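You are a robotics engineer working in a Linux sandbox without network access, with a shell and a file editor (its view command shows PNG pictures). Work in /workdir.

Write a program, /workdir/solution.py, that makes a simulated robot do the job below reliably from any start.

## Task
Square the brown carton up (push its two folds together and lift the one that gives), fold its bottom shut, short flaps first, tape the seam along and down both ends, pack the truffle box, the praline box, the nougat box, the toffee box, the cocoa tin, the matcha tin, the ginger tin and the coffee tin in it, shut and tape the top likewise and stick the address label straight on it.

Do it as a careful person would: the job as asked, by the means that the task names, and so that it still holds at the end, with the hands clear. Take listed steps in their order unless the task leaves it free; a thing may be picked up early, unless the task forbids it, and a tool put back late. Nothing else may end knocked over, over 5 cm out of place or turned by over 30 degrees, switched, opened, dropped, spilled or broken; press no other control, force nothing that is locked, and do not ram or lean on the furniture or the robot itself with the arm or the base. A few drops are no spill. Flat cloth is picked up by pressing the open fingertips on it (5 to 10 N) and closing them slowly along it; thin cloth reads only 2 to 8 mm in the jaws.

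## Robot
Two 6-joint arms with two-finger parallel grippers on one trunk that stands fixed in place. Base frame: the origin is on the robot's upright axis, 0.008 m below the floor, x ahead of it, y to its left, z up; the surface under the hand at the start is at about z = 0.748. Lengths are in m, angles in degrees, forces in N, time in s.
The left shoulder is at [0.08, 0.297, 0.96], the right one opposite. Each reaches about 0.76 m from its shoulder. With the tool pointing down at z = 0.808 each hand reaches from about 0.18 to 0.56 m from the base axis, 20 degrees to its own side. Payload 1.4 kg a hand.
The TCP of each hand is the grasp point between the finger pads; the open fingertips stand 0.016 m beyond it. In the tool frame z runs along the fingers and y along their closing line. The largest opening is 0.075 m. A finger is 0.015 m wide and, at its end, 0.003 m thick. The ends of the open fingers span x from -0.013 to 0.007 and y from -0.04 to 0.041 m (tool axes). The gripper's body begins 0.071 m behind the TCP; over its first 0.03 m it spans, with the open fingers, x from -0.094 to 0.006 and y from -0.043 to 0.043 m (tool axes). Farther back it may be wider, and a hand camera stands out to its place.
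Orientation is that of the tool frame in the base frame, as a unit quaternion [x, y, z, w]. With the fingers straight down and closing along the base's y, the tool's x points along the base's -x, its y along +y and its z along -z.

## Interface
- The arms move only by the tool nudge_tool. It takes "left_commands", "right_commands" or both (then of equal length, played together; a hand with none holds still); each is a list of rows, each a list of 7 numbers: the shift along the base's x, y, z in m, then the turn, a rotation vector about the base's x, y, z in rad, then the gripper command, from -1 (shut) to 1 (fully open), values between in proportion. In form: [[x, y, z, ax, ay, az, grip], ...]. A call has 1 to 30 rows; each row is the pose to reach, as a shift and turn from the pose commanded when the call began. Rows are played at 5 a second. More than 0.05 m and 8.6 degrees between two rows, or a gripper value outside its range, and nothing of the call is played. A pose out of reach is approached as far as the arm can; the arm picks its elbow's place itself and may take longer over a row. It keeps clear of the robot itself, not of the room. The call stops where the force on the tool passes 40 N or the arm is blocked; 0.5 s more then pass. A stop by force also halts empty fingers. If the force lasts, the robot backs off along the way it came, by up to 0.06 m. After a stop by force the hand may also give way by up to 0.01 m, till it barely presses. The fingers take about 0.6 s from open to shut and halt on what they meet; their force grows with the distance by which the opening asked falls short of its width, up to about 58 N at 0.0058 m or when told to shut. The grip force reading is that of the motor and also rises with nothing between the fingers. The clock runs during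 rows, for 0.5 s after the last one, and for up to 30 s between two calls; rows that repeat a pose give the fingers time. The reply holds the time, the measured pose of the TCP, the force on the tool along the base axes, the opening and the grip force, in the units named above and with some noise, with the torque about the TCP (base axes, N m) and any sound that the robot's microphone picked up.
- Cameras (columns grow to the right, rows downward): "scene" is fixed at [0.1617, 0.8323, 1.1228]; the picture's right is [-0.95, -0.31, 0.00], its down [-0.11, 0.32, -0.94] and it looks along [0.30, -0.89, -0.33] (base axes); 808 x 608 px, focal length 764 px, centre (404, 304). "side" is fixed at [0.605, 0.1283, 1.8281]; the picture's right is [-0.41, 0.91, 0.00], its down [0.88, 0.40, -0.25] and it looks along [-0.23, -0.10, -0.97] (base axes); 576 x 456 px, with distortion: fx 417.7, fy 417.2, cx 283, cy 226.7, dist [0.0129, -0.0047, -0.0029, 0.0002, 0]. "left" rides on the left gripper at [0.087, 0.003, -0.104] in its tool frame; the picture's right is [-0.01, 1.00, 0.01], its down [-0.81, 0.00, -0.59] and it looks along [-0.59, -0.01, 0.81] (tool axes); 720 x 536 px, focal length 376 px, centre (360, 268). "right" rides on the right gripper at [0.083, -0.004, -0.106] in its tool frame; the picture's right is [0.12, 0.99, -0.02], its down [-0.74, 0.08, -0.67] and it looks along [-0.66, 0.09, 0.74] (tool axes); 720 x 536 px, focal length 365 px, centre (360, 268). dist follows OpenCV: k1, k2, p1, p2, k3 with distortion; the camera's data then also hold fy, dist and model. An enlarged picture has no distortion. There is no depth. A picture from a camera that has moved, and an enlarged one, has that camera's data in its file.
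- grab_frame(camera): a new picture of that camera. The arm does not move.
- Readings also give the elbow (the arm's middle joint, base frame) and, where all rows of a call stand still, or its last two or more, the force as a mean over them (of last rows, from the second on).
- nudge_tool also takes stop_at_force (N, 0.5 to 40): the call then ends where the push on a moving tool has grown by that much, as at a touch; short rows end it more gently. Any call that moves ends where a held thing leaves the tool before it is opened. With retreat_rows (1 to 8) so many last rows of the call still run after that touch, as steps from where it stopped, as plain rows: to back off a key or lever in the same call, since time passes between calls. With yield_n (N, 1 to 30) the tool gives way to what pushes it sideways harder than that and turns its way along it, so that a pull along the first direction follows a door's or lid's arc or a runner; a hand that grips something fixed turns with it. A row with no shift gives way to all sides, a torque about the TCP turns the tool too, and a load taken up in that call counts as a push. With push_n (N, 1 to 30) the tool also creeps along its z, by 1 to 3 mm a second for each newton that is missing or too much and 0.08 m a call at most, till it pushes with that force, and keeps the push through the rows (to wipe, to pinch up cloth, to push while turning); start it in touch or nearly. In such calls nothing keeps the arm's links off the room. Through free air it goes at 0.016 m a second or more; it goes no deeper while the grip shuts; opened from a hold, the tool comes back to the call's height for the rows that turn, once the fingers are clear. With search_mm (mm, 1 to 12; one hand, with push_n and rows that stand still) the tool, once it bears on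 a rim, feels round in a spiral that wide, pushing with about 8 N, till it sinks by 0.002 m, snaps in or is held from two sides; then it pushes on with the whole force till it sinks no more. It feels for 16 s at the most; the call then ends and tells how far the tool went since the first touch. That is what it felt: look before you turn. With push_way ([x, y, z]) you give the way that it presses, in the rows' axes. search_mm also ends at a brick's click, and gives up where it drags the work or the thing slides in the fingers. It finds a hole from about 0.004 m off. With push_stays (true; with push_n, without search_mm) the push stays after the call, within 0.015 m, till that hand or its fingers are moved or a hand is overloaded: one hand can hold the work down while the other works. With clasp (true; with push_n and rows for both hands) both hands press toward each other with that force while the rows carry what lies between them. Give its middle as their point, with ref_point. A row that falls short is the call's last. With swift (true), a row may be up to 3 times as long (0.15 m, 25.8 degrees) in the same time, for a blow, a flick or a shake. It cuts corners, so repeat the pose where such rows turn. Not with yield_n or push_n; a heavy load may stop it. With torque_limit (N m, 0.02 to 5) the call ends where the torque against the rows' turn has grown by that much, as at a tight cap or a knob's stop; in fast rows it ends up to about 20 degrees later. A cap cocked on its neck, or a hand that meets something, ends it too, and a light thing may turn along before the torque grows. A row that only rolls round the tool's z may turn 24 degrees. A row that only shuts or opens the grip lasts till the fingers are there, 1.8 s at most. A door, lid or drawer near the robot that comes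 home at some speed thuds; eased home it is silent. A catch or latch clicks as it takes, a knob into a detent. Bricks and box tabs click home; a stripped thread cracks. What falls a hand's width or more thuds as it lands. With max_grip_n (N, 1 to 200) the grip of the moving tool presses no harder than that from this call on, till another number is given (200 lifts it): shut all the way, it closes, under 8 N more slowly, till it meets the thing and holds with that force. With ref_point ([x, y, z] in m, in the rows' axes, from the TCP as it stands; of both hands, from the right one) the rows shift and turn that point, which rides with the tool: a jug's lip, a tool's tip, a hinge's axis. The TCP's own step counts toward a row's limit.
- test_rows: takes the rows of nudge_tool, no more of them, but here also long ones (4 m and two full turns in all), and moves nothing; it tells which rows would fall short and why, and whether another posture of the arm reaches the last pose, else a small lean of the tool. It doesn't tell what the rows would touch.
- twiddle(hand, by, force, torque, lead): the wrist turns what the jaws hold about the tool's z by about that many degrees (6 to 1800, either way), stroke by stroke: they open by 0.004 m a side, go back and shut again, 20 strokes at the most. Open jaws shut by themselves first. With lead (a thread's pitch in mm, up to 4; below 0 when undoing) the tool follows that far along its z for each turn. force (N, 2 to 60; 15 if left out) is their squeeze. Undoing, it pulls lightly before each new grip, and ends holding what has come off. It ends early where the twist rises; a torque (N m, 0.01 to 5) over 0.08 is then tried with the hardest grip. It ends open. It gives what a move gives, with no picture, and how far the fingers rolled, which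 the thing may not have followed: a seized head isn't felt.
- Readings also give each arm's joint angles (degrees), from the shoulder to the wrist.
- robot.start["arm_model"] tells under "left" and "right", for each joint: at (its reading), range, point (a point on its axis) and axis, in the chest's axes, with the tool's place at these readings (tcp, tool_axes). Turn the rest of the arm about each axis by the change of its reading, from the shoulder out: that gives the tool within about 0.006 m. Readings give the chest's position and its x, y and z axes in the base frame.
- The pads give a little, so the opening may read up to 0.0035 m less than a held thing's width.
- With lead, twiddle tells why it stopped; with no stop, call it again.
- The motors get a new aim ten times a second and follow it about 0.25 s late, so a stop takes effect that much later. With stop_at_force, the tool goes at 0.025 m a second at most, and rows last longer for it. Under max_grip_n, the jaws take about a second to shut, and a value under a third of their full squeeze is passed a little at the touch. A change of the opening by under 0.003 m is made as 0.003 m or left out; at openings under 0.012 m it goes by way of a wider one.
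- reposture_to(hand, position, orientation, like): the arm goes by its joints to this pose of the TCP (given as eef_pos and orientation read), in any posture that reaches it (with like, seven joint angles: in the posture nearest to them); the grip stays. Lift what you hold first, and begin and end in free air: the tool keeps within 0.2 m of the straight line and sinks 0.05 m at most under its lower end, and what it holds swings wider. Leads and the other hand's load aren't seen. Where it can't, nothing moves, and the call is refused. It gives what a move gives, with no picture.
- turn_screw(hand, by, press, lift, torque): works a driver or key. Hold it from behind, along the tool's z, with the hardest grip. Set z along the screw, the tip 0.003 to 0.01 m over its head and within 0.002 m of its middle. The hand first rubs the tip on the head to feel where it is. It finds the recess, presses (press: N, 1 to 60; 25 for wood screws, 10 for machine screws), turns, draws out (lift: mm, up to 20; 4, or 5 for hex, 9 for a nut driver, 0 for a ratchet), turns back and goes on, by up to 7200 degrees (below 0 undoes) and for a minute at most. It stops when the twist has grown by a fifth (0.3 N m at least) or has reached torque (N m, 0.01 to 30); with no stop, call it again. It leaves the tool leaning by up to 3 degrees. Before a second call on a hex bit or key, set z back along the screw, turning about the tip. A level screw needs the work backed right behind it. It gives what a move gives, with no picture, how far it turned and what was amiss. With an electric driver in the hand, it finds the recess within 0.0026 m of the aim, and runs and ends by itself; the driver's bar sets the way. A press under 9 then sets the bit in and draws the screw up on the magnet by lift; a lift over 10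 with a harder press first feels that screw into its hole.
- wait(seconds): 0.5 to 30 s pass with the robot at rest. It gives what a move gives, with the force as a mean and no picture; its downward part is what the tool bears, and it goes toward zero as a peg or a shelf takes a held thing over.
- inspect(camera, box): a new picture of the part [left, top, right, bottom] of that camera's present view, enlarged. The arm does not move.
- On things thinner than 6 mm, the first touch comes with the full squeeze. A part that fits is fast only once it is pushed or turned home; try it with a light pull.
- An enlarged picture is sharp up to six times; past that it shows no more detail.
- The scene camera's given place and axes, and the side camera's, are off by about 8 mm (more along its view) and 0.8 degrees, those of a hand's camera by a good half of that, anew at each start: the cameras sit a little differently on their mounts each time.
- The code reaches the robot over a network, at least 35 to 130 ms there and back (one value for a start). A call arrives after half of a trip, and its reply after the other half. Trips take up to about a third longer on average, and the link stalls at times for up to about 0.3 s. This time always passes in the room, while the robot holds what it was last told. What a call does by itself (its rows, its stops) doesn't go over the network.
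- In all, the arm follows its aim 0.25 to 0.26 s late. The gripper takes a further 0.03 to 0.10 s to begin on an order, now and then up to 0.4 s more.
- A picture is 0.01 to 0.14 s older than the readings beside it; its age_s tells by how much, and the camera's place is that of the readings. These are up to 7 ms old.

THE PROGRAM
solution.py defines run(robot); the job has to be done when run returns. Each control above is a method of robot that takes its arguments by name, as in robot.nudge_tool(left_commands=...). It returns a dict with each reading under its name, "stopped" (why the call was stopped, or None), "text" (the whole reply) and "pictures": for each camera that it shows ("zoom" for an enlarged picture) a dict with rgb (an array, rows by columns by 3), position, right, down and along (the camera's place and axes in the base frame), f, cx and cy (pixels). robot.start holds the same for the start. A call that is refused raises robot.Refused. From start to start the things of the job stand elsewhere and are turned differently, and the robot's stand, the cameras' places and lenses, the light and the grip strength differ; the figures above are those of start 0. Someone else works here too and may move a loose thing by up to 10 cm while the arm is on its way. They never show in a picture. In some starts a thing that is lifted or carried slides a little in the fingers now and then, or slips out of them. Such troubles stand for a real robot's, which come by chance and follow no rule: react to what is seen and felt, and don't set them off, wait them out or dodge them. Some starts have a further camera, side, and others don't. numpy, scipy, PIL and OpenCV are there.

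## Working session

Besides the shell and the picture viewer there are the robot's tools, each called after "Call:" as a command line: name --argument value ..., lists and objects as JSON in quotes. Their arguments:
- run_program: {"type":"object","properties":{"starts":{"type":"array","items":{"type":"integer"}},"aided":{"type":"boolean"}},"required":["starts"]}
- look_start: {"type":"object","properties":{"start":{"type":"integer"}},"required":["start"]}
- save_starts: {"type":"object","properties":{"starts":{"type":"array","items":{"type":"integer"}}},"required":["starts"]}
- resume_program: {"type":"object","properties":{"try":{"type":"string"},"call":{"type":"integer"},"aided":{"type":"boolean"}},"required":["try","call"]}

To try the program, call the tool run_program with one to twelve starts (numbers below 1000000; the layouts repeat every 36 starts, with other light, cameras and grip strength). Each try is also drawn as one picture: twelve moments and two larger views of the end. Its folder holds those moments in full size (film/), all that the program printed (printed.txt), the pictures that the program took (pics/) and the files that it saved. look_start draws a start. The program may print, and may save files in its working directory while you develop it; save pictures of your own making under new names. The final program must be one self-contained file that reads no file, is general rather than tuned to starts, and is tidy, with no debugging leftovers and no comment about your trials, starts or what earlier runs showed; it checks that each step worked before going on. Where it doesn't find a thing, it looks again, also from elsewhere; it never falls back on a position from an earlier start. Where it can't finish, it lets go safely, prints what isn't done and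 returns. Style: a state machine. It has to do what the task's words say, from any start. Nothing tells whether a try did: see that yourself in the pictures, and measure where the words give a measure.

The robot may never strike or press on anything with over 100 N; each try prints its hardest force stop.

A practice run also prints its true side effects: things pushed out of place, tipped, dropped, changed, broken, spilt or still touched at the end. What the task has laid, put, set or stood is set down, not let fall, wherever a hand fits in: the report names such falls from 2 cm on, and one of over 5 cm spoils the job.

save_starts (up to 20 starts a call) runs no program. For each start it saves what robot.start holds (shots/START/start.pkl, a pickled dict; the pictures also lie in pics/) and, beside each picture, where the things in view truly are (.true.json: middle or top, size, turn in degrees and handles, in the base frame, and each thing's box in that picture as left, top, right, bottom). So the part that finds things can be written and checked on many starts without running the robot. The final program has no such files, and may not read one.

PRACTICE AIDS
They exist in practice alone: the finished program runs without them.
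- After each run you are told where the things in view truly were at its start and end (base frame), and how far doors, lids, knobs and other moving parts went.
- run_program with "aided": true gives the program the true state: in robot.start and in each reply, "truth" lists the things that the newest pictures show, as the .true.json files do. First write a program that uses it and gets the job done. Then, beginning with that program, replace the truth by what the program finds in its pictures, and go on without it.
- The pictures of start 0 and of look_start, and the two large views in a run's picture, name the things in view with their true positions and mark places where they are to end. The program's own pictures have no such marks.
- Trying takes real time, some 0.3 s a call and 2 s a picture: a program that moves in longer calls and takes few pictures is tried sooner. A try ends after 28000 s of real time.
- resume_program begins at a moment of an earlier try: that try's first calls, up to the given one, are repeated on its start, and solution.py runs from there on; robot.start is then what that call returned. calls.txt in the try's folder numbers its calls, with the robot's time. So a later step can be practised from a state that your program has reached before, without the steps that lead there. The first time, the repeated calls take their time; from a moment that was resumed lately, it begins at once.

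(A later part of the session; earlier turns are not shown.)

View /tmp/grid_side.png

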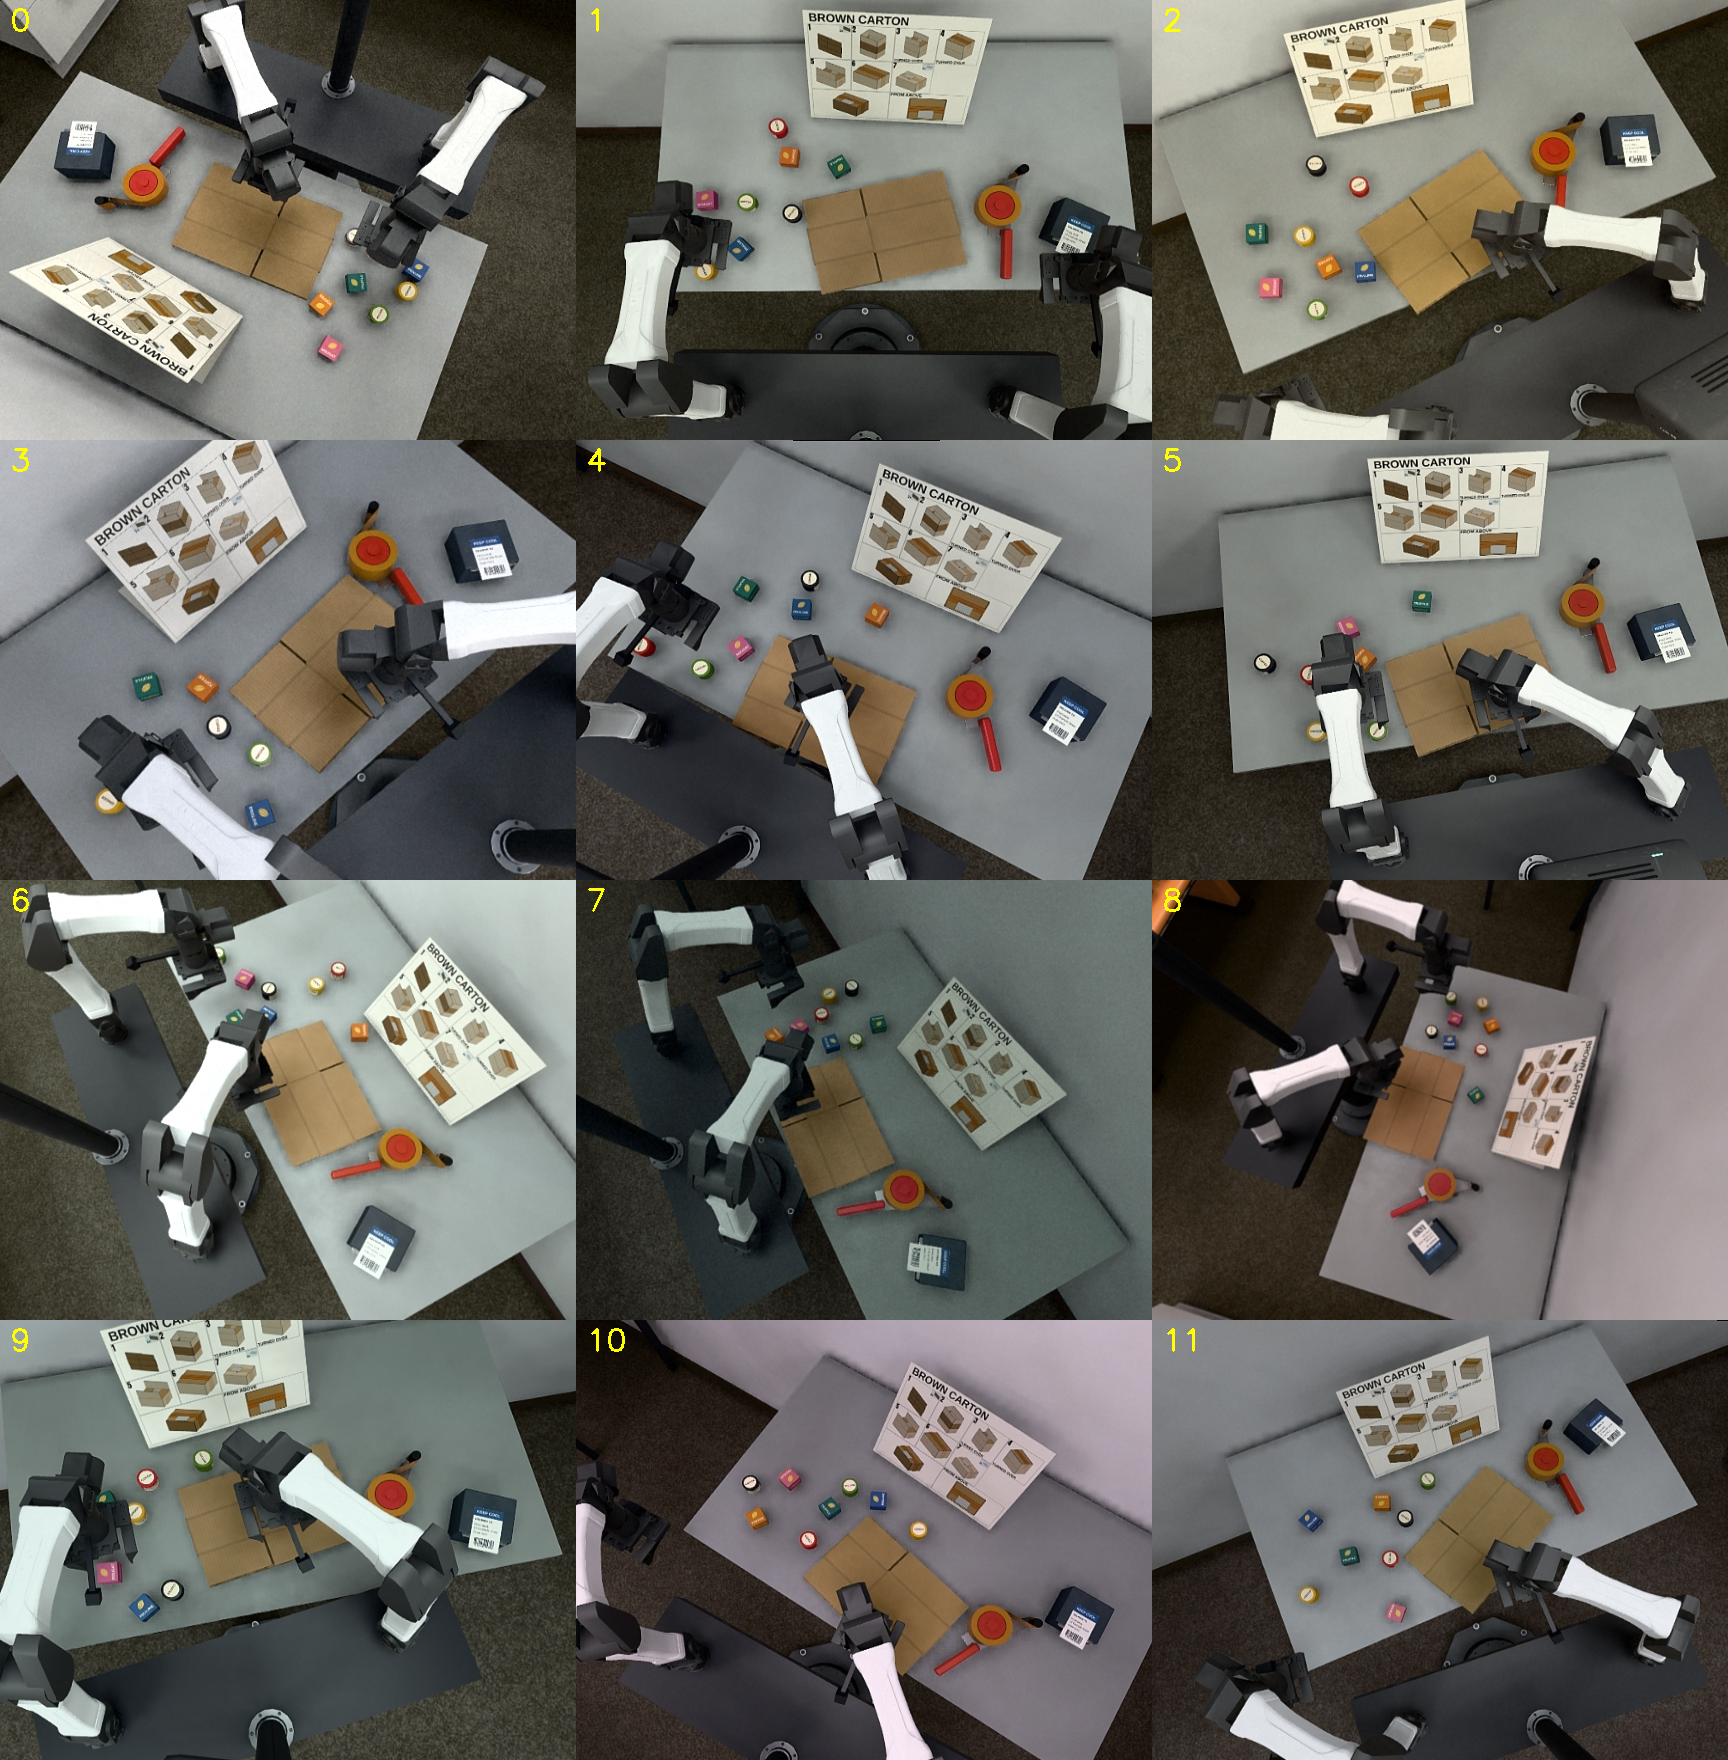

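View /tmp/grid_scene.png

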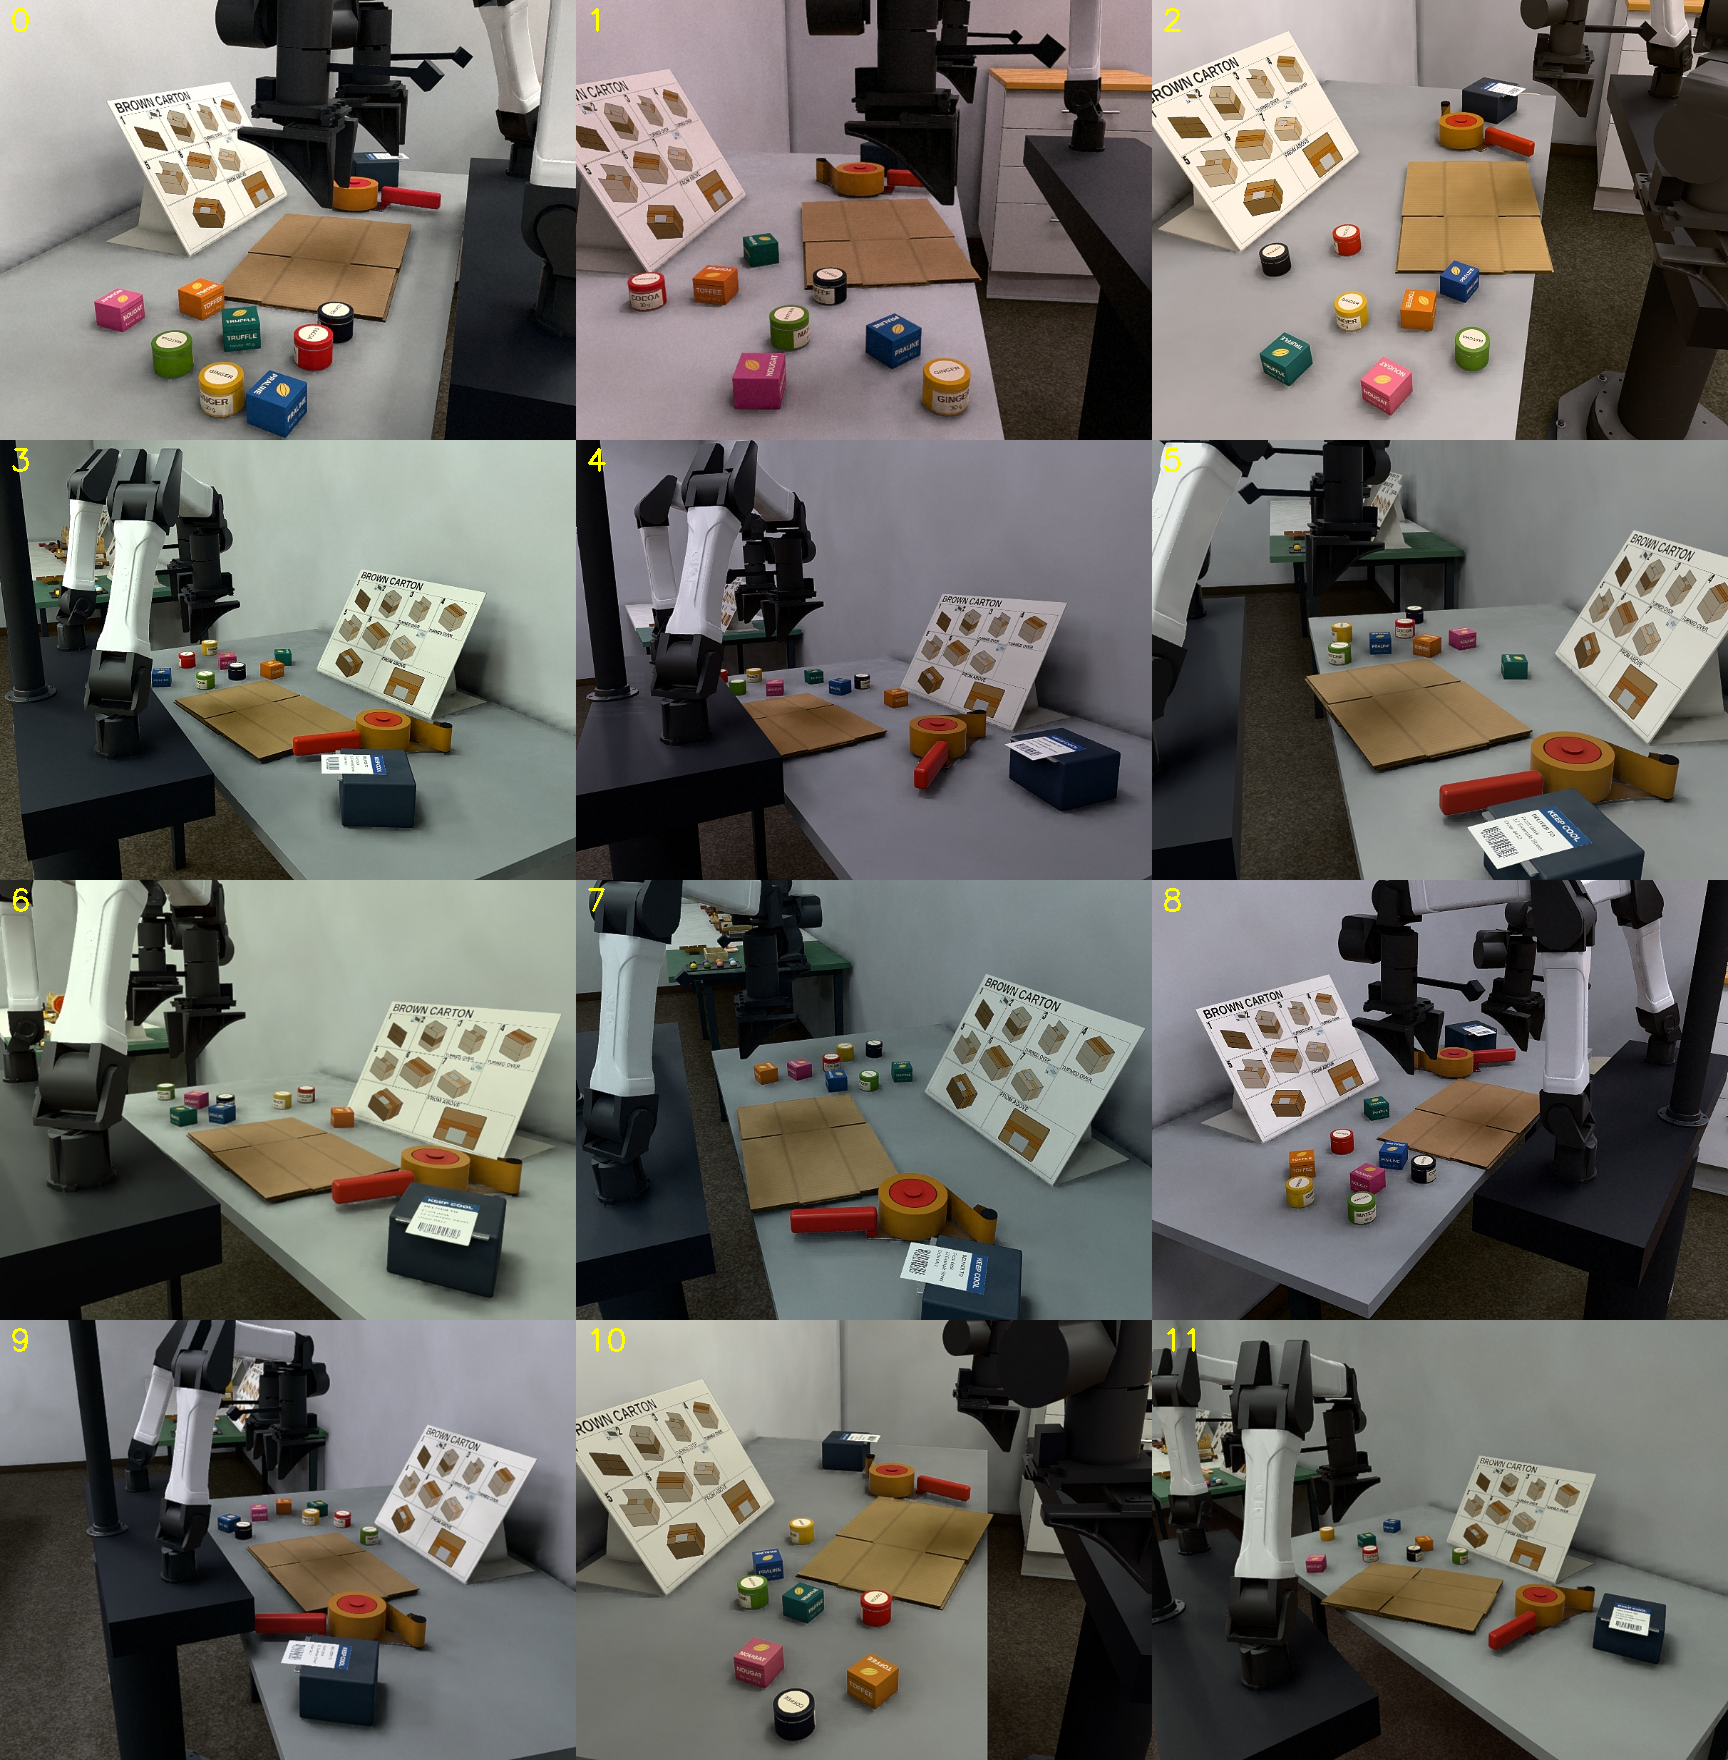

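```bash
cd /workdir && cat > solution.py <<'E'
import numpy as np
from PIL import Image
def run(robot):
    print(robot.start.get('truth'))
    def sv(r,n,c='zoom'):
        Image.fromarray(r['pictures'][c]['rgb']).save(n)
        print(n,{k:v for k,v in r['pictures'][c].items() if k!='rgb'}, r['pictures'][c]['rgb'].shape)
        print(r['text'])
    sv(robot.inspect(camera='side',box=[220,0,425,135]),'card.png')
    sv(robot.inspect(camera='side',box=[380,155,540,300]),'gun.png')
    rows=[[0,0.0,0.0,0,0,0,1]]*2
    r=robot.nudge_tool(left_commands=rows,right_commands=rows)
    print(r['text']); print(r.keys(), list(r['pictures']))
    r=robot.grab_frame(camera='right'); print(r['text']); print(r.get('truth'))
    r=robot.test_rows(right_commands=[[0.5,0,0,0,0,0,1],[0.1,0.3,-0.1,0,0,0,1]]); print(r)
    print([m for m in dir(robot) if not m.startswith('_')])
E
```

```text
(no output)
```

Call:
run_program --starts '[1]' --aided true

```text
start 1: the program ran to its end; ended at 1 s after 5 calls; force stops 0; side effects: none; picture: runs/002_start1/film.png
truly, at the start (base frame, m): brown carton middle [0.449, 0.033, 0.741], turned -77.0 degrees; truffle box middle [0.644, 0.073, 0.757], turned 122.0 degrees; brown carton inside top [0.406, 0.023, 0.823], turned -77.0 degrees; praline box middle [0.416, 0.324, 0.757], turned 47.0 degrees; nougat box middle [0.547, 0.418, 0.757], turned -84.0 degrees; toffee box middle [0.671, 0.206, 0.757], turned -5.0 degrees; cocoa tin middle [0.755, 0.239, 0.758], turned -164.0 degrees; matcha tin middle [0.541, 0.311, 0.758], turned -94.0 degrees; ginger tin middle [0.357, 0.407, 0.758], turned -153.0 degrees; coffee tin middle [0.512, 0.193, 0.758], turned 143.0 degrees; address label middle [0.443, -0.511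, 0.814], turned -115.0 degrees; label feeder middle [0.473, -0.525, 0.777], turned -115.0 degrees; red tape gun middle [0.495, -0.345, 0.768], turned -4.0 degrees; brown carton right bottom flap middle [0.407, -0.177, 0.744], turned to -0.0 degrees (shut 90.0, open 0.0); brown carton back bottom flap middle [0.395, -0.143, 0.751], turned to 0.0 degrees (shut 90.0, open 0.0); brown carton left wall middle [0.442, 0.067, 0.748], turned to 2.0 degrees (shut 90.0, open 0.0)
truly, at the end (base frame, m): brown carton middle [0.449, 0.033, 0.741], turned -77.0 degrees; truffle box middle [0.644, 0.073, 0.757], turned 122.0 degrees; brown carton inside top [0.406, 0.023, 0.823], turned -77.0 degrees; praline box middle [0.416, 0.324, 0.757], turned 47.0 degrees; nougat box middle [0.547, 0.418, 0.757], turned -84.0 degrees; toffee box middle [0.671, 0.206, 0.757], turned -5.0 degrees; cocoa tin middle [0.755, 0.239, 0.758], turned -164.0 degrees; matcha tin middle [0.541, 0.311, 0.758], turned -94.0 degrees; ginger tin middle [0.357, 0.407, 0.758], turned -153.0 degrees; coffee tin middle [0.512, 0.193, 0.758], turned 143.0 degrees; address label middle [0.443, -0.511, 0.814], turned -115.0 degrees; label feeder middle [0.473, -0.525, 0.777], turned -115.0 degrees; red tape gun middle [0.495, -0.345, 0.768], turned -4.0 degrees; brown carton right bottom flap middle [0.407, -0.177, 0.744], turned to -0.0 degrees (shut 90.0, open 0.0); brown carton back bottom flap middle [0.395, -0.143, 0.751], turned to 0.0 degrees (shut 90.0, open 0.0); brown carton left wall middle [0.442, 0.067, 0.748], turned to 2.0 degrees (shut 90.0, open 0.0)
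truly, parts that move: brown carton right bottom flap turns from 90 (shut) to 0 (open) degrees: -0 at the start, -0 to -0 on the way, -0 at the end; brown carton back bottom flap turns from 90 (shut) to 0 (open) degrees: 0 at the start, 0 to 0 on the way, 0 at the end; brown carton left wall turns from 90 (shut) to 0 (open) degrees: 2 at the start, 2 to 2 on the way, 2 at the end
741], 'size': [0.23, 0.101, 0.004], 'yaw': -77.0, 'tilt': 0, 'foot_top_z': [0.739, 0.743]}, {'name': 'truffle box', 'centre': [0.644, 0.073, 0.757], 'size': [0.046, 0.046, 0.036], 'yaw': 122.0, 'tilt': 0, 'foot_top_z': [0.739, 0.775]}, {'name': 'brown carton inside', 'top': [0.406, 0.023, 0.823], 'size': [0.218, 0.148], 'yaw': -77.0}, {'name': 'praline box', 'centre': [0.416, 0.324, 0.757], 'size': [0.046, 0.046, 0.036], 'yaw': 47.0, 'tilt': 0, 'foot_top_z': [0.739, 0.775]}, {'name': 'nougat box', 'centre': [0.547, 0.418, 0.757], 'size': [0.046, 0.046, 0.036], 'yaw': -84.0, 'tilt': 0, 'foot_top_z': [0.739, 0.775]}, {'name': 'toffee box', 'centre': [0.671, 0.206, 0.757], 'size': [0.046, 0.046, 0.036], 'yaw': -5.0, 'tilt': 0, 'foot_top_z': [0.739, 0.775]}, {'name': 'cocoa tin', 'centre': [0.755, 0.239, 0.758], 'size': [0.047, 0.047, 0.037], 'yaw': -164.0, 'tilt': 0, 'foot_top_z': [0.739, 0.776]}, {'name': 'matcha tin', 'centre': [0.541, 0.311, 0.758], 'size': [0.047, 0.047, 0.037], 'yaw': -94.0, 'tilt': 0, 'foot_top_z': [0.739, 0.776]}, {'name': 'ginger tin', 'centre': [0.357, 0.407, 0.758], 'size': [0.047, 0.047, 0.037], 'yaw': -153.0, 'tilt': 0, 'foot_top_z': [0.739, 0.776]}, {'name': 'coffee tin', 'centre': [0.512, 0.193, 0.758], 'size': [0.047, 0.047, 0.037], 'yaw': 143.0, 'tilt': 0, 'foot_top_z': [0.739, 0.776]}, {'name': 'address label', 'centre': [0.443, -0.511, 0.814], 'size': [0.065, 0.1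, 0.0], 'yaw': -115.0, 'tilt': 0, 'foot_top_z': [0.814, 0.815]}, {'name': 'label feeder', 'centre': [0.473, -0.525, 0.777], 'size': [0.12, 0.118, 0.075], 'yaw': -115.0, 'tilt': 0, 'foot_top_z': [0.739, 0.814]}, {'name': 'red tape gun', 'centre': [0.495, -0.345, 0.768], 'size': [0.307, 0.125, 0.058], 'yaw': -4.0, 'tilt': 0, 'foot_top_z': [0.739, 0.797], 'handles': [[0.401, -0.355, 0.768]]}, {'name': 'brown carton right bottom flap', 'centre': [0.407, -0.177, 0.744], 'handles': [[0.37, -0.159, 0.743]], 'moves': 'turns', 'axis': [-0.22, 0.97, -0.03], 'pivot': [0.447, -0.168, 0.744], 'now': -0.0, 'shut_open': [90.0, 0.0]}, {'name': 'brown carton back bottom flap', 'centre': [0.395, -0.143, 0.751], 'handles': [[0.372, -0.187, 0.751]], 'moves': 'turns', 'axis': [0.22, -0.98, 0.0], 'pivot': [0.435, -0.134, 0.751], 'now': 0.0, 'shut_open': [90.0, 0.0]}, {'name': 'brown carton left wall', 'centre': [0.442, 0.067, 0.748], 'moves': 'turns', 'axis': [-0.98, -0.22, 0.0], 'pivot': [0.459, -0.011, 0.749], 'now': 2.0, 'shut_open': [90.0, 0.0]}], 'pictures': {}}
['Refused', 'start']
```

```bash
cd /workdir && ls -R runs/ && cat runs/002_start1/calls.txt; cut -c1-400 runs/002_start1/printed.txt | head -90
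```

```text
runs/:
002_start1

runs/002_start1:
calls.txt
card.png
film
film.png
gun.png
pics
printed.txt
solution.py

runs/002_start1/film:
00_0s.png
01_0s.png
02_0s.png
03_0s.png
04_0s.png
05_0s.png
06_1s.png
07_1s.png
08_1s.png
09_1s.png
10_1s.png
11_1s.png

runs/002_start1/pics:
000_left.json
000_left.png
000_right.json
000_right.png
000_scene.json
000_scene.png
000_side.json
000_side.png
001_zoom.json
001_zoom.png
002_zoom.json
002_zoom.png
004_right.json
004_right.png
1 0.1 s inspect
2 0.2 s inspect
3 1.4 s nudge_tool
4 1.4 s grab_frame
5 1.4 s test_rows
[{'name': 'brown carton', 'centre': [0.449, 0.033, 0.741], 'size': [0.23, 0.101, 0.004], 'yaw': -77.0, 'tilt': 0, 'foot_top_z': [0.739, 0.743]}, {'name': 'truffle box', 'centre': [0.644, 0.073, 0.757], 'size': [0.046, 0.046, 0.036], 'yaw': 122.0, 'tilt': 0, 'foot_top_z': [0.739, 0.775]}, {'name': 'brown carton inside', 'top': [0.406, 0.023, 0.823], 'size': [0.218, 0.148], 'yaw': -77.0}, {'name': '
card.png {'position': array([0.3176, 0.0153, 1.8786]), 'right': array([-0.0017, -1.    ,  0.    ]), 'down': array([-0.9875,  0.0017, -0.1579]), 'along': array([ 1.579e-01, -3.000e-04, -9.875e-01]), 'f': 1215.1, 'cx': 187.3, 'cy': 659.3, 'age_s': 0.067} (454, 576, 3)
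2.81 times; it has an f, cx and cy of its own
gun.png {'position': array([0.3176, 0.0153, 1.8786]), 'right': array([-0.0017, -1.    ,  0.    ]), 'down': array([-0.9875,  0.0017, -0.1579]), 'along': array([ 1.579e-01, -3.000e-04, -9.875e-01]), 'f': 1353.6, 'cx': -254.0, 'cy': 217.4, 'age_s': 0.046} (454, 576, 3)
3.13 times; it has an f, cx and cy of its own
time: 1.4
left_eef_pos: [0.3625, 0.3453, 0.9541]
left_orientation: [0.003, 1.0, 0.004, -0.002]
left_ft_force: [0.3, -0.3, 0.6]
left_mean force: [0.09, -0.4, 0.07]
left_torque: [0.02, -0.02, -0.02]
left_gripper_width: 0.075
left_gripper_force: 0.0
left_joint angles: [-7.2, 17.2, 0.0, 90.6, 72.2, 90.5, -7.6]
left_elbow: [0.157, 0.3119, 1.2121]
right_eef_pos: [0.2975, -0.405, 0.9508]
right_orientation: [0.002, 1.0, -0.006, 0.0]
right_ft_force: [1.7, -0.5, -0.5]
right_mean force: [0.0, -0.02, 0.02]
right_torque: [0.04, 0.03, -0.01]
right_gripper_width: 0.075
right_gripper_force: 0.1
right_joint angles: [-20.1, 6.4, 0.0, 104.5, 68.9, 90.6, -19.9]
right_elbow: [0.1062, -0.3171, 1.2221]
left joints allow a turn about the tool's z of: [110.0, -130.0]
right joints allow a turn about the tool's z of: [150.0, -100.0]
chest position: [-0.0001, 0.0, 0.9601]
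chest axes: [[1.0, 0.0, 0.0], [0.0, 1.0, 0.0], [0.0, 0.0, 1.0]]
dict_keys(['stopped', 'text', 'time', 'left_eef_pos', 'left_orientation', 'left_ft_force', 'left_mean force', 'left_torque', 'left_gripper_width', 'left_gripper_force', 'left_joint angles', 'left_elbow', 'right_eef_pos', 'right_orientation', 'right_ft_force', 'right_mean force', 'right_torque', 'right_gripper_width', 'right_gripper_force', 'right_joint angles', 'right_elbow', "left joints allow a 
taken
[{'name': 'brown carton', 'centre': [0.449, 0.033, 0.741], 'size': [0.23, 0.101, 0.004], 'yaw': -77.0, 'tilt': 0, 'foot_top_z': [0.739, 0.743]}, {'name': 'truffle box', 'centre': [0.644, 0.073, 0.757], 'size': [0.046, 0.046, 0.036], 'yaw': 122.0, 'tilt': 0, 'foot_top_z': [0.739, 0.775]}, {'name': 'brown carton inside', 'top': [0.406, 0.023, 0.823], 'size': [0.218, 0.148], 'yaw': -77.0}, {'name': '
{'stopped': None, 'text': 'right hand would fall short: row 1, 2 (row 1: joint 4 at its end (1 is at the shoulder); short by 0.331 m and 0.0 degrees; another posture of the arm reaches the last pose)', 'right hand would fall short': 'row 1, 2 (row 1: joint 4 at its end (1 is at the shoulder); short by 0.331 m and 0.0 degrees; another posture of the arm reaches the last pose)', 'truth': [{'name': '
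['Refused', 'start']
```

View /workdir/runs/002_start1/card.png

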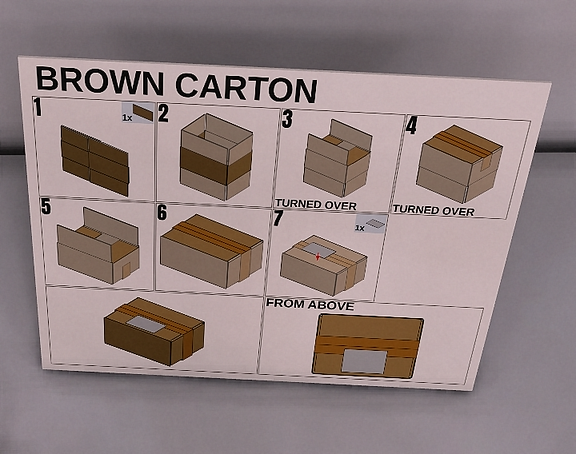

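View /workdir/runs/002_start1/gun.png

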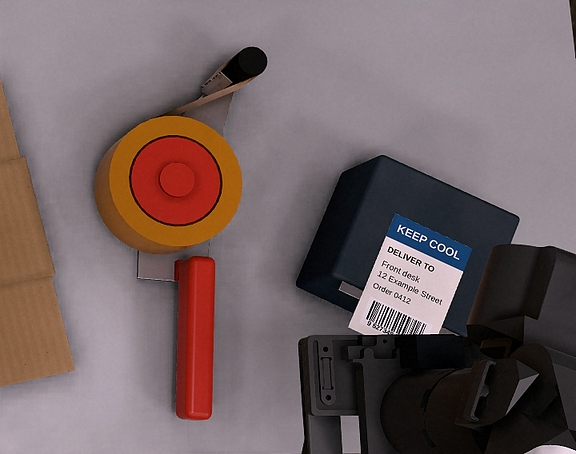

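View /workdir/runs/002_start1/film.png

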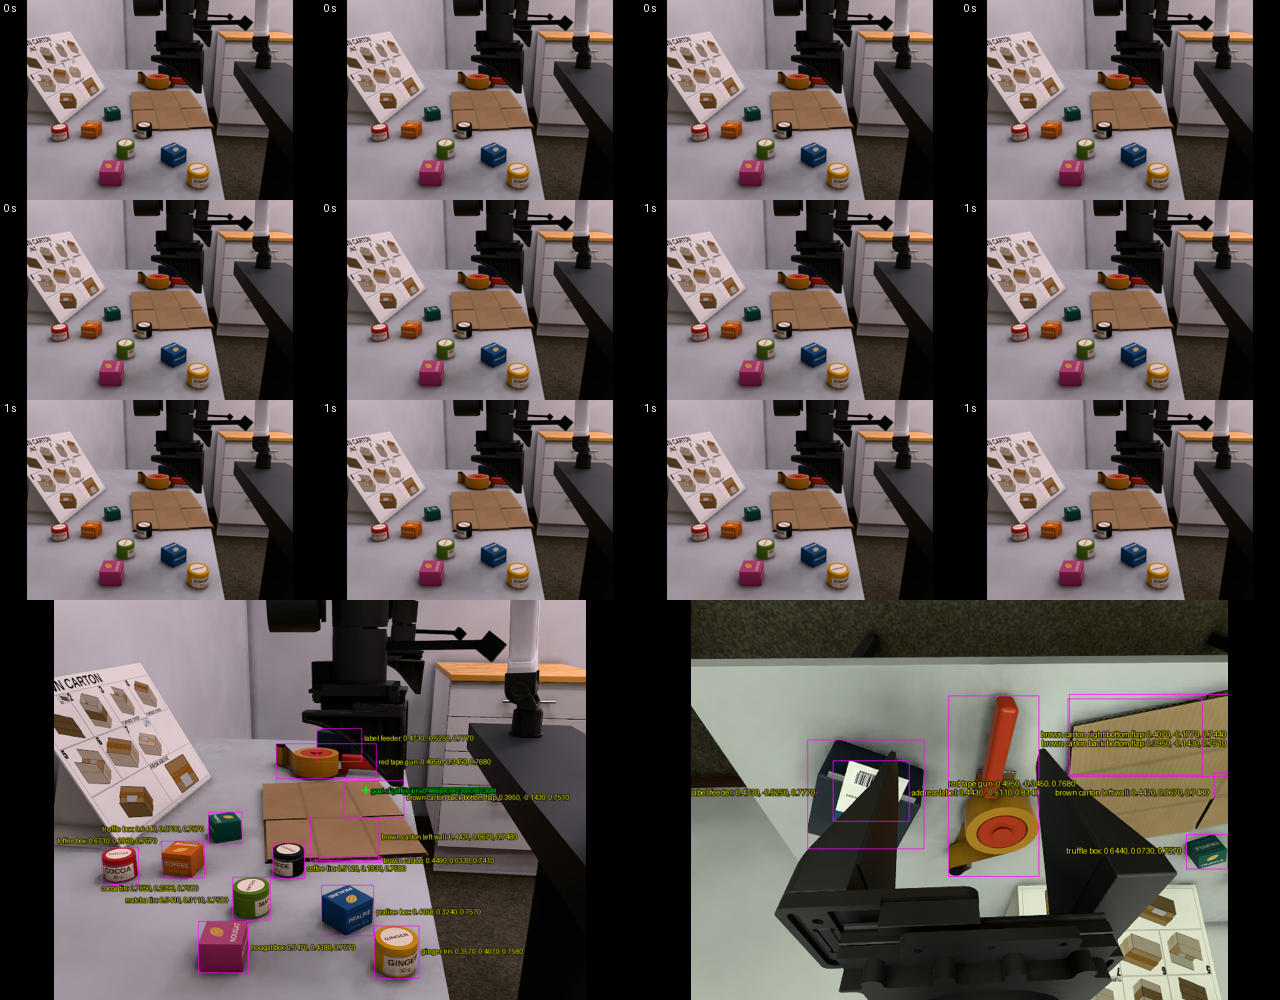

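```bash
mkdir -p /workdir/dev && cd /workdir/dev && cat > core.py <<'E'
import math
import numpy as np
import cv2
from scipy.spatial.transform import Rotation as Rot

X, Y, Z = np.eye(3)
SIDES = ('left', 'right')


def vec(*a):
    return np.array(a, float)


def unit(v):
    v = np.asarray(v, float)
    return v / np.linalg.norm(v)


def rot(axis, deg):
    """Rotation matrix about an axis."""
    return cv2.Rodrigues(unit(axis) * math.radians(deg))[0]


def rotvec(R):
    return Rot.from_matrix(R).as_rotvec()


def expm(w):
    return cv2.Rodrigues(np.asarray(w, float))[0]


def frame(z, x):
    """Tool axes with the fingers along z and the camera side toward x."""
    z = unit(z)
    x = unit(x - z * np.dot(x, z))
    return np.column_stack([x, np.cross(z, x), z])


DOWN = frame(-Z, -X)


class Chain:
    """Kinematics of one arm."""
    USED = [0, 1, 3, 4, 5, 6]

    def __init__(self, model, chest_p, chest_R):
        u = self.USED
        self.q0 = np.radians(model['at'])[u]
        self.lim = np.radians(model['range'])[u]
        self.pts = np.array(model['point'])[u] @ chest_R.T + chest_p
        ax = np.array(model['axis'])[u] @ chest_R.T
        self.axs = ax / np.linalg.norm(ax, axis=1)[:, None]
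        self.p0 = chest_R @ np.array(model['tcp']) + chest_p
        self.R0 = Rot.from_matrix(chest_R @ np.array(model['tool_axes']).T).as_matrix()

    def fk(self, q, full=False):
        R, t = np.eye(3), np.zeros(3)
        pts, axs = [], []
        for i in range(6):
            pts.append(R @ self.pts[i] + t)
            axs.append(R @ self.axs[i])
            Ri = expm(self.axs[i] * (q[i] - self.q0[i]))
            t = t + R @ (self.pts[i] - Ri @ self.pts[i])
            R = R @ Ri
        p = R @ self.p0 + t
        if full:
            return p, R @ self.R0, np.array(pts), np.array(axs)
        return p, R @ self.R0

    def jac(self, q):
        p, R, pts, axs = self.fk(q, True)
        return p, R, np.vstack([np.cross(axs, p - pts).T, axs.T])

    def ik(self, p, R, q, steps=40):
        q = np.array(q, float)
        w = vec(1, 1, 1, .3, .3, .3)
        for _ in range(steps):
            pc, Rc, J = self.jac(q)
            e = np.r_[p - pc, cv2.Rodrigues(R @ Rc.T)[0].ravel()] * w
            if np.linalg.norm(e) < 1e-4:
                break
            J = J * w[:, None]
            dq = np.linalg.solve(J.T @ J + 1e-4 * np.eye(6), J.T @ e)
            q = np.clip(q + dq / max(1, np.abs(dq).max() / .4), self.lim[:, 0], self.lim[:, 1])
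        return q, float(np.linalg.norm(e))

    def margin(self, q):
        return float(np.degrees(np.minimum(q - self.lim[:, 0], self.lim[:, 1] - q).min()))
E
cat > t1.py <<'E'
from core import *
import pickle
np.set_printoptions(precision=4,suppress=True,linewidth=160)
s=pickle.load(open('../shots/0/start.pkl','rb'))
ch={h:Chain(s['arm_model'][h],np.array(s['chest position']),np.array(s['chest axes']).T) for h in SIDES}
for i in range(1,6):
    t=pickle.load(open(f'../shots/{i}/start.pkl','rb'))
    for h in SIDES:
        q=np.radians(t[h+'_joint angles'])[Chain.USED]
        p,R=ch[h].fk(q)
        print(p-t[h+'_eef_pos'],np.degrees(rotvec(R@Rot.from_quat(t[h+'_orientation']).as_matrix().T)), end=' ')
        c=t['pictures'][h]; Rt=Rot.from_quat(t[h+'_orientation']).as_matrix()
        print(Rt.T@(c['position']-t[h+'_eef_pos']), Rt.T@c['along'],Rt.T@c['right'],c['f'],c['rgb'].shape,c.get('dist'))
c=ch['left']
p,R,pts,axs=c.fk(np.radians([0,0,90,0,90,0]),True); print(p,R,pts,axs)
c=ch['right']
p,R,pts,axs=c.fk(np.radians([0,0,90,0,90,0]),True); print(p,R,pts,axs)
# reach with the tool down and leaning
c=ch['left']
for z in (0.76,0.85,0.95,1.05,1.1):
  for lean in (-30,-15,0,15,30,45,60,90):
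    ok=[]
    for r in np.arange(0.0,0.9,0.02):
        q,e=c.ik(vec(0.06+r,0.3,z),rot(Y,-lean)@DOWN,np.radians([0,20,80,60,90,0]),80)
        if e<1e-3: ok.append(r)
    print(z,lean,(round(min(ok),2),round(max(ok),2)) if ok else None,end=' | ')
  print()
E
python3 t1.py
```

```text
[-0.0005  0.0003  0.0002] [ 0.0228 -0.0654 -0.0361] [ 0.089   0.0136 -0.1066] [-0.6637 -0.0591  0.7456] [-0.1174  0.9928 -0.0258] 374.4 (536, 720, 3) None
[ 0.      0.0001 -0.    ] [ 0.0582  0.0275 -0.0587] [ 0.0794 -0.0109 -0.1048] [-0.6724  0.0363  0.7394] [ 0.0021  0.9989 -0.0471] 376.6 (536, 720, 3) None
[-0.0003  0.     -0.0003] [-0.1387  0.054   0.0093] [ 0.0799  0.008  -0.1028] [-0.6592 -0.0101  0.7519] [-0.1351  0.9852 -0.105 ] 323.1 (536, 720, 3) None
[ 0.0002 -0.     -0.0001] [-0.0576 -0.037  -0.0159] [ 0.082  -0.0016 -0.1016] [-0.5759  0.0166  0.8174] [ 0.0169  0.9998 -0.0084] 328.5 (536, 720, 3) None
[-0.0002  0.0001  0.0001] [ 0.0221 -0.0317 -0.0228] [ 0.0804  0.0144 -0.1054] [-0.6627 -0.1213  0.7391] [-0.1235  0.991   0.052 ] 352.5 (536, 720, 3) None
[-0.0003  0.      0.    ] [-0.0756  0.0649  0.0439] [ 0.0822 -0.0085 -0.103 ] [-0.5754  0.0852  0.8134] [0.1858 0.9822 0.0286] 378.0 (536, 720, 3) None
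[-0.0003  0.0002  0.    ] [-0.0356  0.0501  0.065 ] [ 0.0877  0.0077 -0.1064] [-0.567  -0.0407  0.8227] [-0.1276  0.991  -0.0388] 373.8 (536, 720, 3) None
[-0.0002  0.0001 -0.    ] [ 0.0312  0.0694 -0.116 ] [ 0.0852 -0.0031 -0.1065] [-0.5835  0.0536  0.8104] [ 0.0347  0.9986 -0.041 ] 325.6 (536, 720, 3) None
[ 0.     -0.0003  0.0001] [-0.0428  0.0227  0.0212] [ 0.0787  0.0137 -0.1059] [-0.5381 -0.0582  0.8408] [-0.0654  0.9976  0.0272] 394.4 (536, 720, 3) None
[0.0001 0.0003 0.0002] [-0.0086 -0.1193 -0.0158] [ 0.0826 -0.0063 -0.1032] [-0.558  -0.0062  0.8298] [-0.0019  1.      0.0061] 360.8 (536, 720, 3) None
[0.5652 0.3001 1.2399] [[-0.     -0.0003  1.    ]
 [-0.0001  1.      0.0003]
 [-1.     -0.0001 -0.    ]] [[0.0598 0.3    0.9191]
 [0.0798 0.3    0.96  ]
 [0.0799 0.3    1.224 ]
 [0.3249 0.3    1.284 ]
 [0.3989 0.3001 1.3234]
 [0.4342 0.3001 1.2839]] [[ 0.      0.     -1.    ]
 [-0.0003  1.      0.    ]
 [-0.0003  1.     -0.    ]
 [-0.0003  1.     -0.    ]
 [ 0.      0.      1.    ]
 [-1.     -0.0003  0.    ]]
[ 0.5652 -0.2999  1.2399] [[-0.0002 -0.0001  1.    ]
 [-0.0001  1.      0.0001]
 [-1.     -0.0001 -0.0002]] [[ 0.06   -0.3     0.9191]
 [ 0.08   -0.3     0.96  ]
 [ 0.08   -0.3     1.224 ]
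 [ 0.3249 -0.2999  1.284 ]
 [ 0.399  -0.2999  1.3235]
 [ 0.4342 -0.3     1.284 ]] [[ 0.      0.      1.    ]
 [-0.0002  1.      0.    ]
 [-0.0002  1.      0.    ]
 [-0.0002  1.     -0.    ]
 [-0.0002 -0.     -1.    ]
 [ 1.      0.0001 -0.0002]]
0.76 -30 (np.float64(0.0), np.float64(0.34)) | 0.76 -15 (np.float64(0.0), np.float64(0.42)) | 0.76 0 (np.float64(0.06), np.float64(0.48)) | 0.76 15 (np.float64(0.12), np.float64(0.54)) | 0.76 30 (np.float64(0.2), np.float64(0.6)) | 0.76 45 (np.float64(0.26), np.float64(0.66)) | 0.76 60 (np.float64(0.32), np.float64(0.72)) | 0.76 90 (np.float64(0.58), np.float64(0.74)) | 
0.85 -30 (np.float64(0.0), np.float64(0.3)) | 0.85 -15 (np.float64(0.0), np.float64(0.38)) | 0.85 0 (np.float64(0.0), np.float64(0.46)) | 0.85 15 (np.float64(0.02), np.float64(0.52)) | 0.85 30 (np.float64(0.08), np.float64(0.6)) | 0.85 45 (np.float64(0.14), np.float64(0.66)) | 0.85 60 (np.float64(0.28), np.float64(0.72)) | 0.85 90 (np.float64(0.54), np.float64(0.76)) | 
0.95 -30 (np.float64(0.04), np.float64(0.16)) | 0.95 -15 (np.float64(0.04), np.float64(0.3)) | 0.95 0 (np.float64(0.04), np.float64(0.4)) | 0.95 15 (np.float64(0.04), np.float64(0.5)) | 0.95 30 (np.float64(0.04), np.float64(0.56)) | 0.95 45 (np.float64(0.08), np.float64(0.62)) | 0.95 60 (np.float64(0.16), np.float64(0.7)) | 0.95 90 (np.float64(0.34), np.float64(0.76)) | 
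1.05 -30 None | 1.05 -15 None | 1.05 0 None | 1.05 15 (np.float64(0.12), np.float64(0.4)) | 1.05 30 (np.float64(0.08), np.float64(0.5)) | 1.05 45 (np.float64(0.06), np.float64(0.58)) | 1.05 60 (np.float64(0.04), np.float64(0.64)) | 1.05 90 (np.float64(0.22), np.float64(0.74)) | 
1.1 -30 None | 1.1 -15 None | 1.1 0 None | 1.1 15 None | 1.1 30 (np.float64(0.12), np.float64(0.44)) | 1.1 45 (np.float64(0.08), np.float64(0.54)) | 1.1 60 (np.float64(0.04), np.float64(0.62)) | 1.1 90 (np.float64(0.18), np.float64(0.74)) | 
```

Call:
save_starts --starts '[36,37,38,39,40,41,42,43,44,45,46,47,48,49,50,51,52,53]'

```text
shots/36: start.pkl, pics/000_scene.true.json, pics/000_right.true.json, pics/000_left.true.json, pics/000_side.true.json
shots/37: start.pkl, pics/000_scene.true.json, pics/000_right.true.json, pics/000_left.true.json, pics/000_side.true.json
shots/38: start.pkl, pics/000_scene.true.json, pics/000_right.true.json, pics/000_left.true.json, pics/000_side.true.json
shots/39: start.pkl, pics/000_scene.true.json, pics/000_right.true.json, pics/000_left.true.json, pics/000_side.true.json
shots/40: start.pkl, pics/000_scene.true.json, pics/000_right.true.json, pics/000_left.true.json, pics/000_side.true.json
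shots/41: start.pkl, pics/000_scene.true.json, pics/000_right.true.json, pics/000_left.true.json, pics/000_side.true.json
shots/42: start.pkl, pics/000_scene.true.json, pics/000_right.true.json, pics/000_left.true.json, pics/000_side.true.json
shots/43: start.pkl, pics/000_scene.true.json, pics/000_right.true.json, pics/000_left.true.json, pics/000_side.true.json
shots/44: start.pkl, pics/000_scene.true.json, pics/000_right.true.json, pics/000_left.true.json, pics/000_side.true.json
shots/45: start.pkl, pics/000_scene.true.json, pics/000_right.true.json, pics/000_left.true.json, pics/000_side.true.json
shots/46: start.pkl, pics/000_scene.true.json, pics/000_right.true.json, pics/000_left.true.json, pics/000_side.true.json
shots/47: start.pkl, pics/000_scene.true.json, pics/000_right.true.json, pics/000_left.true.json, pics/000_side.true.json
shots/48: start.pkl, pics/000_scene.true.json, pics/000_right.true.json, pics/000_left.true.json, pics/000_side.true.json
shots/49: start.pkl, pics/000_scene.true.json, pics/000_right.true.json, pics/000_left.true.json, pics/000_side.true.json
shots/50: start.pkl, pics/000_scene.true.json, pics/000_right.true.json, pics/000_left.true.json, pics/000_side.true.json
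shots/51: start.pkl, pics/000_scene.true.json, pics/000_right.true.json, pics/000_left.true.json, pics/000_side.true.json
shots/52: start.pkl, pics/000_scene.true.json, pics/000_right.true.json, pics/000_left.true.json, pics/000_side.true.json
shots/53: start.pkl, pics/000_scene.true.json, pics/000_right.true.json, pics/000_left.true.json, pics/000_side.true.json
```

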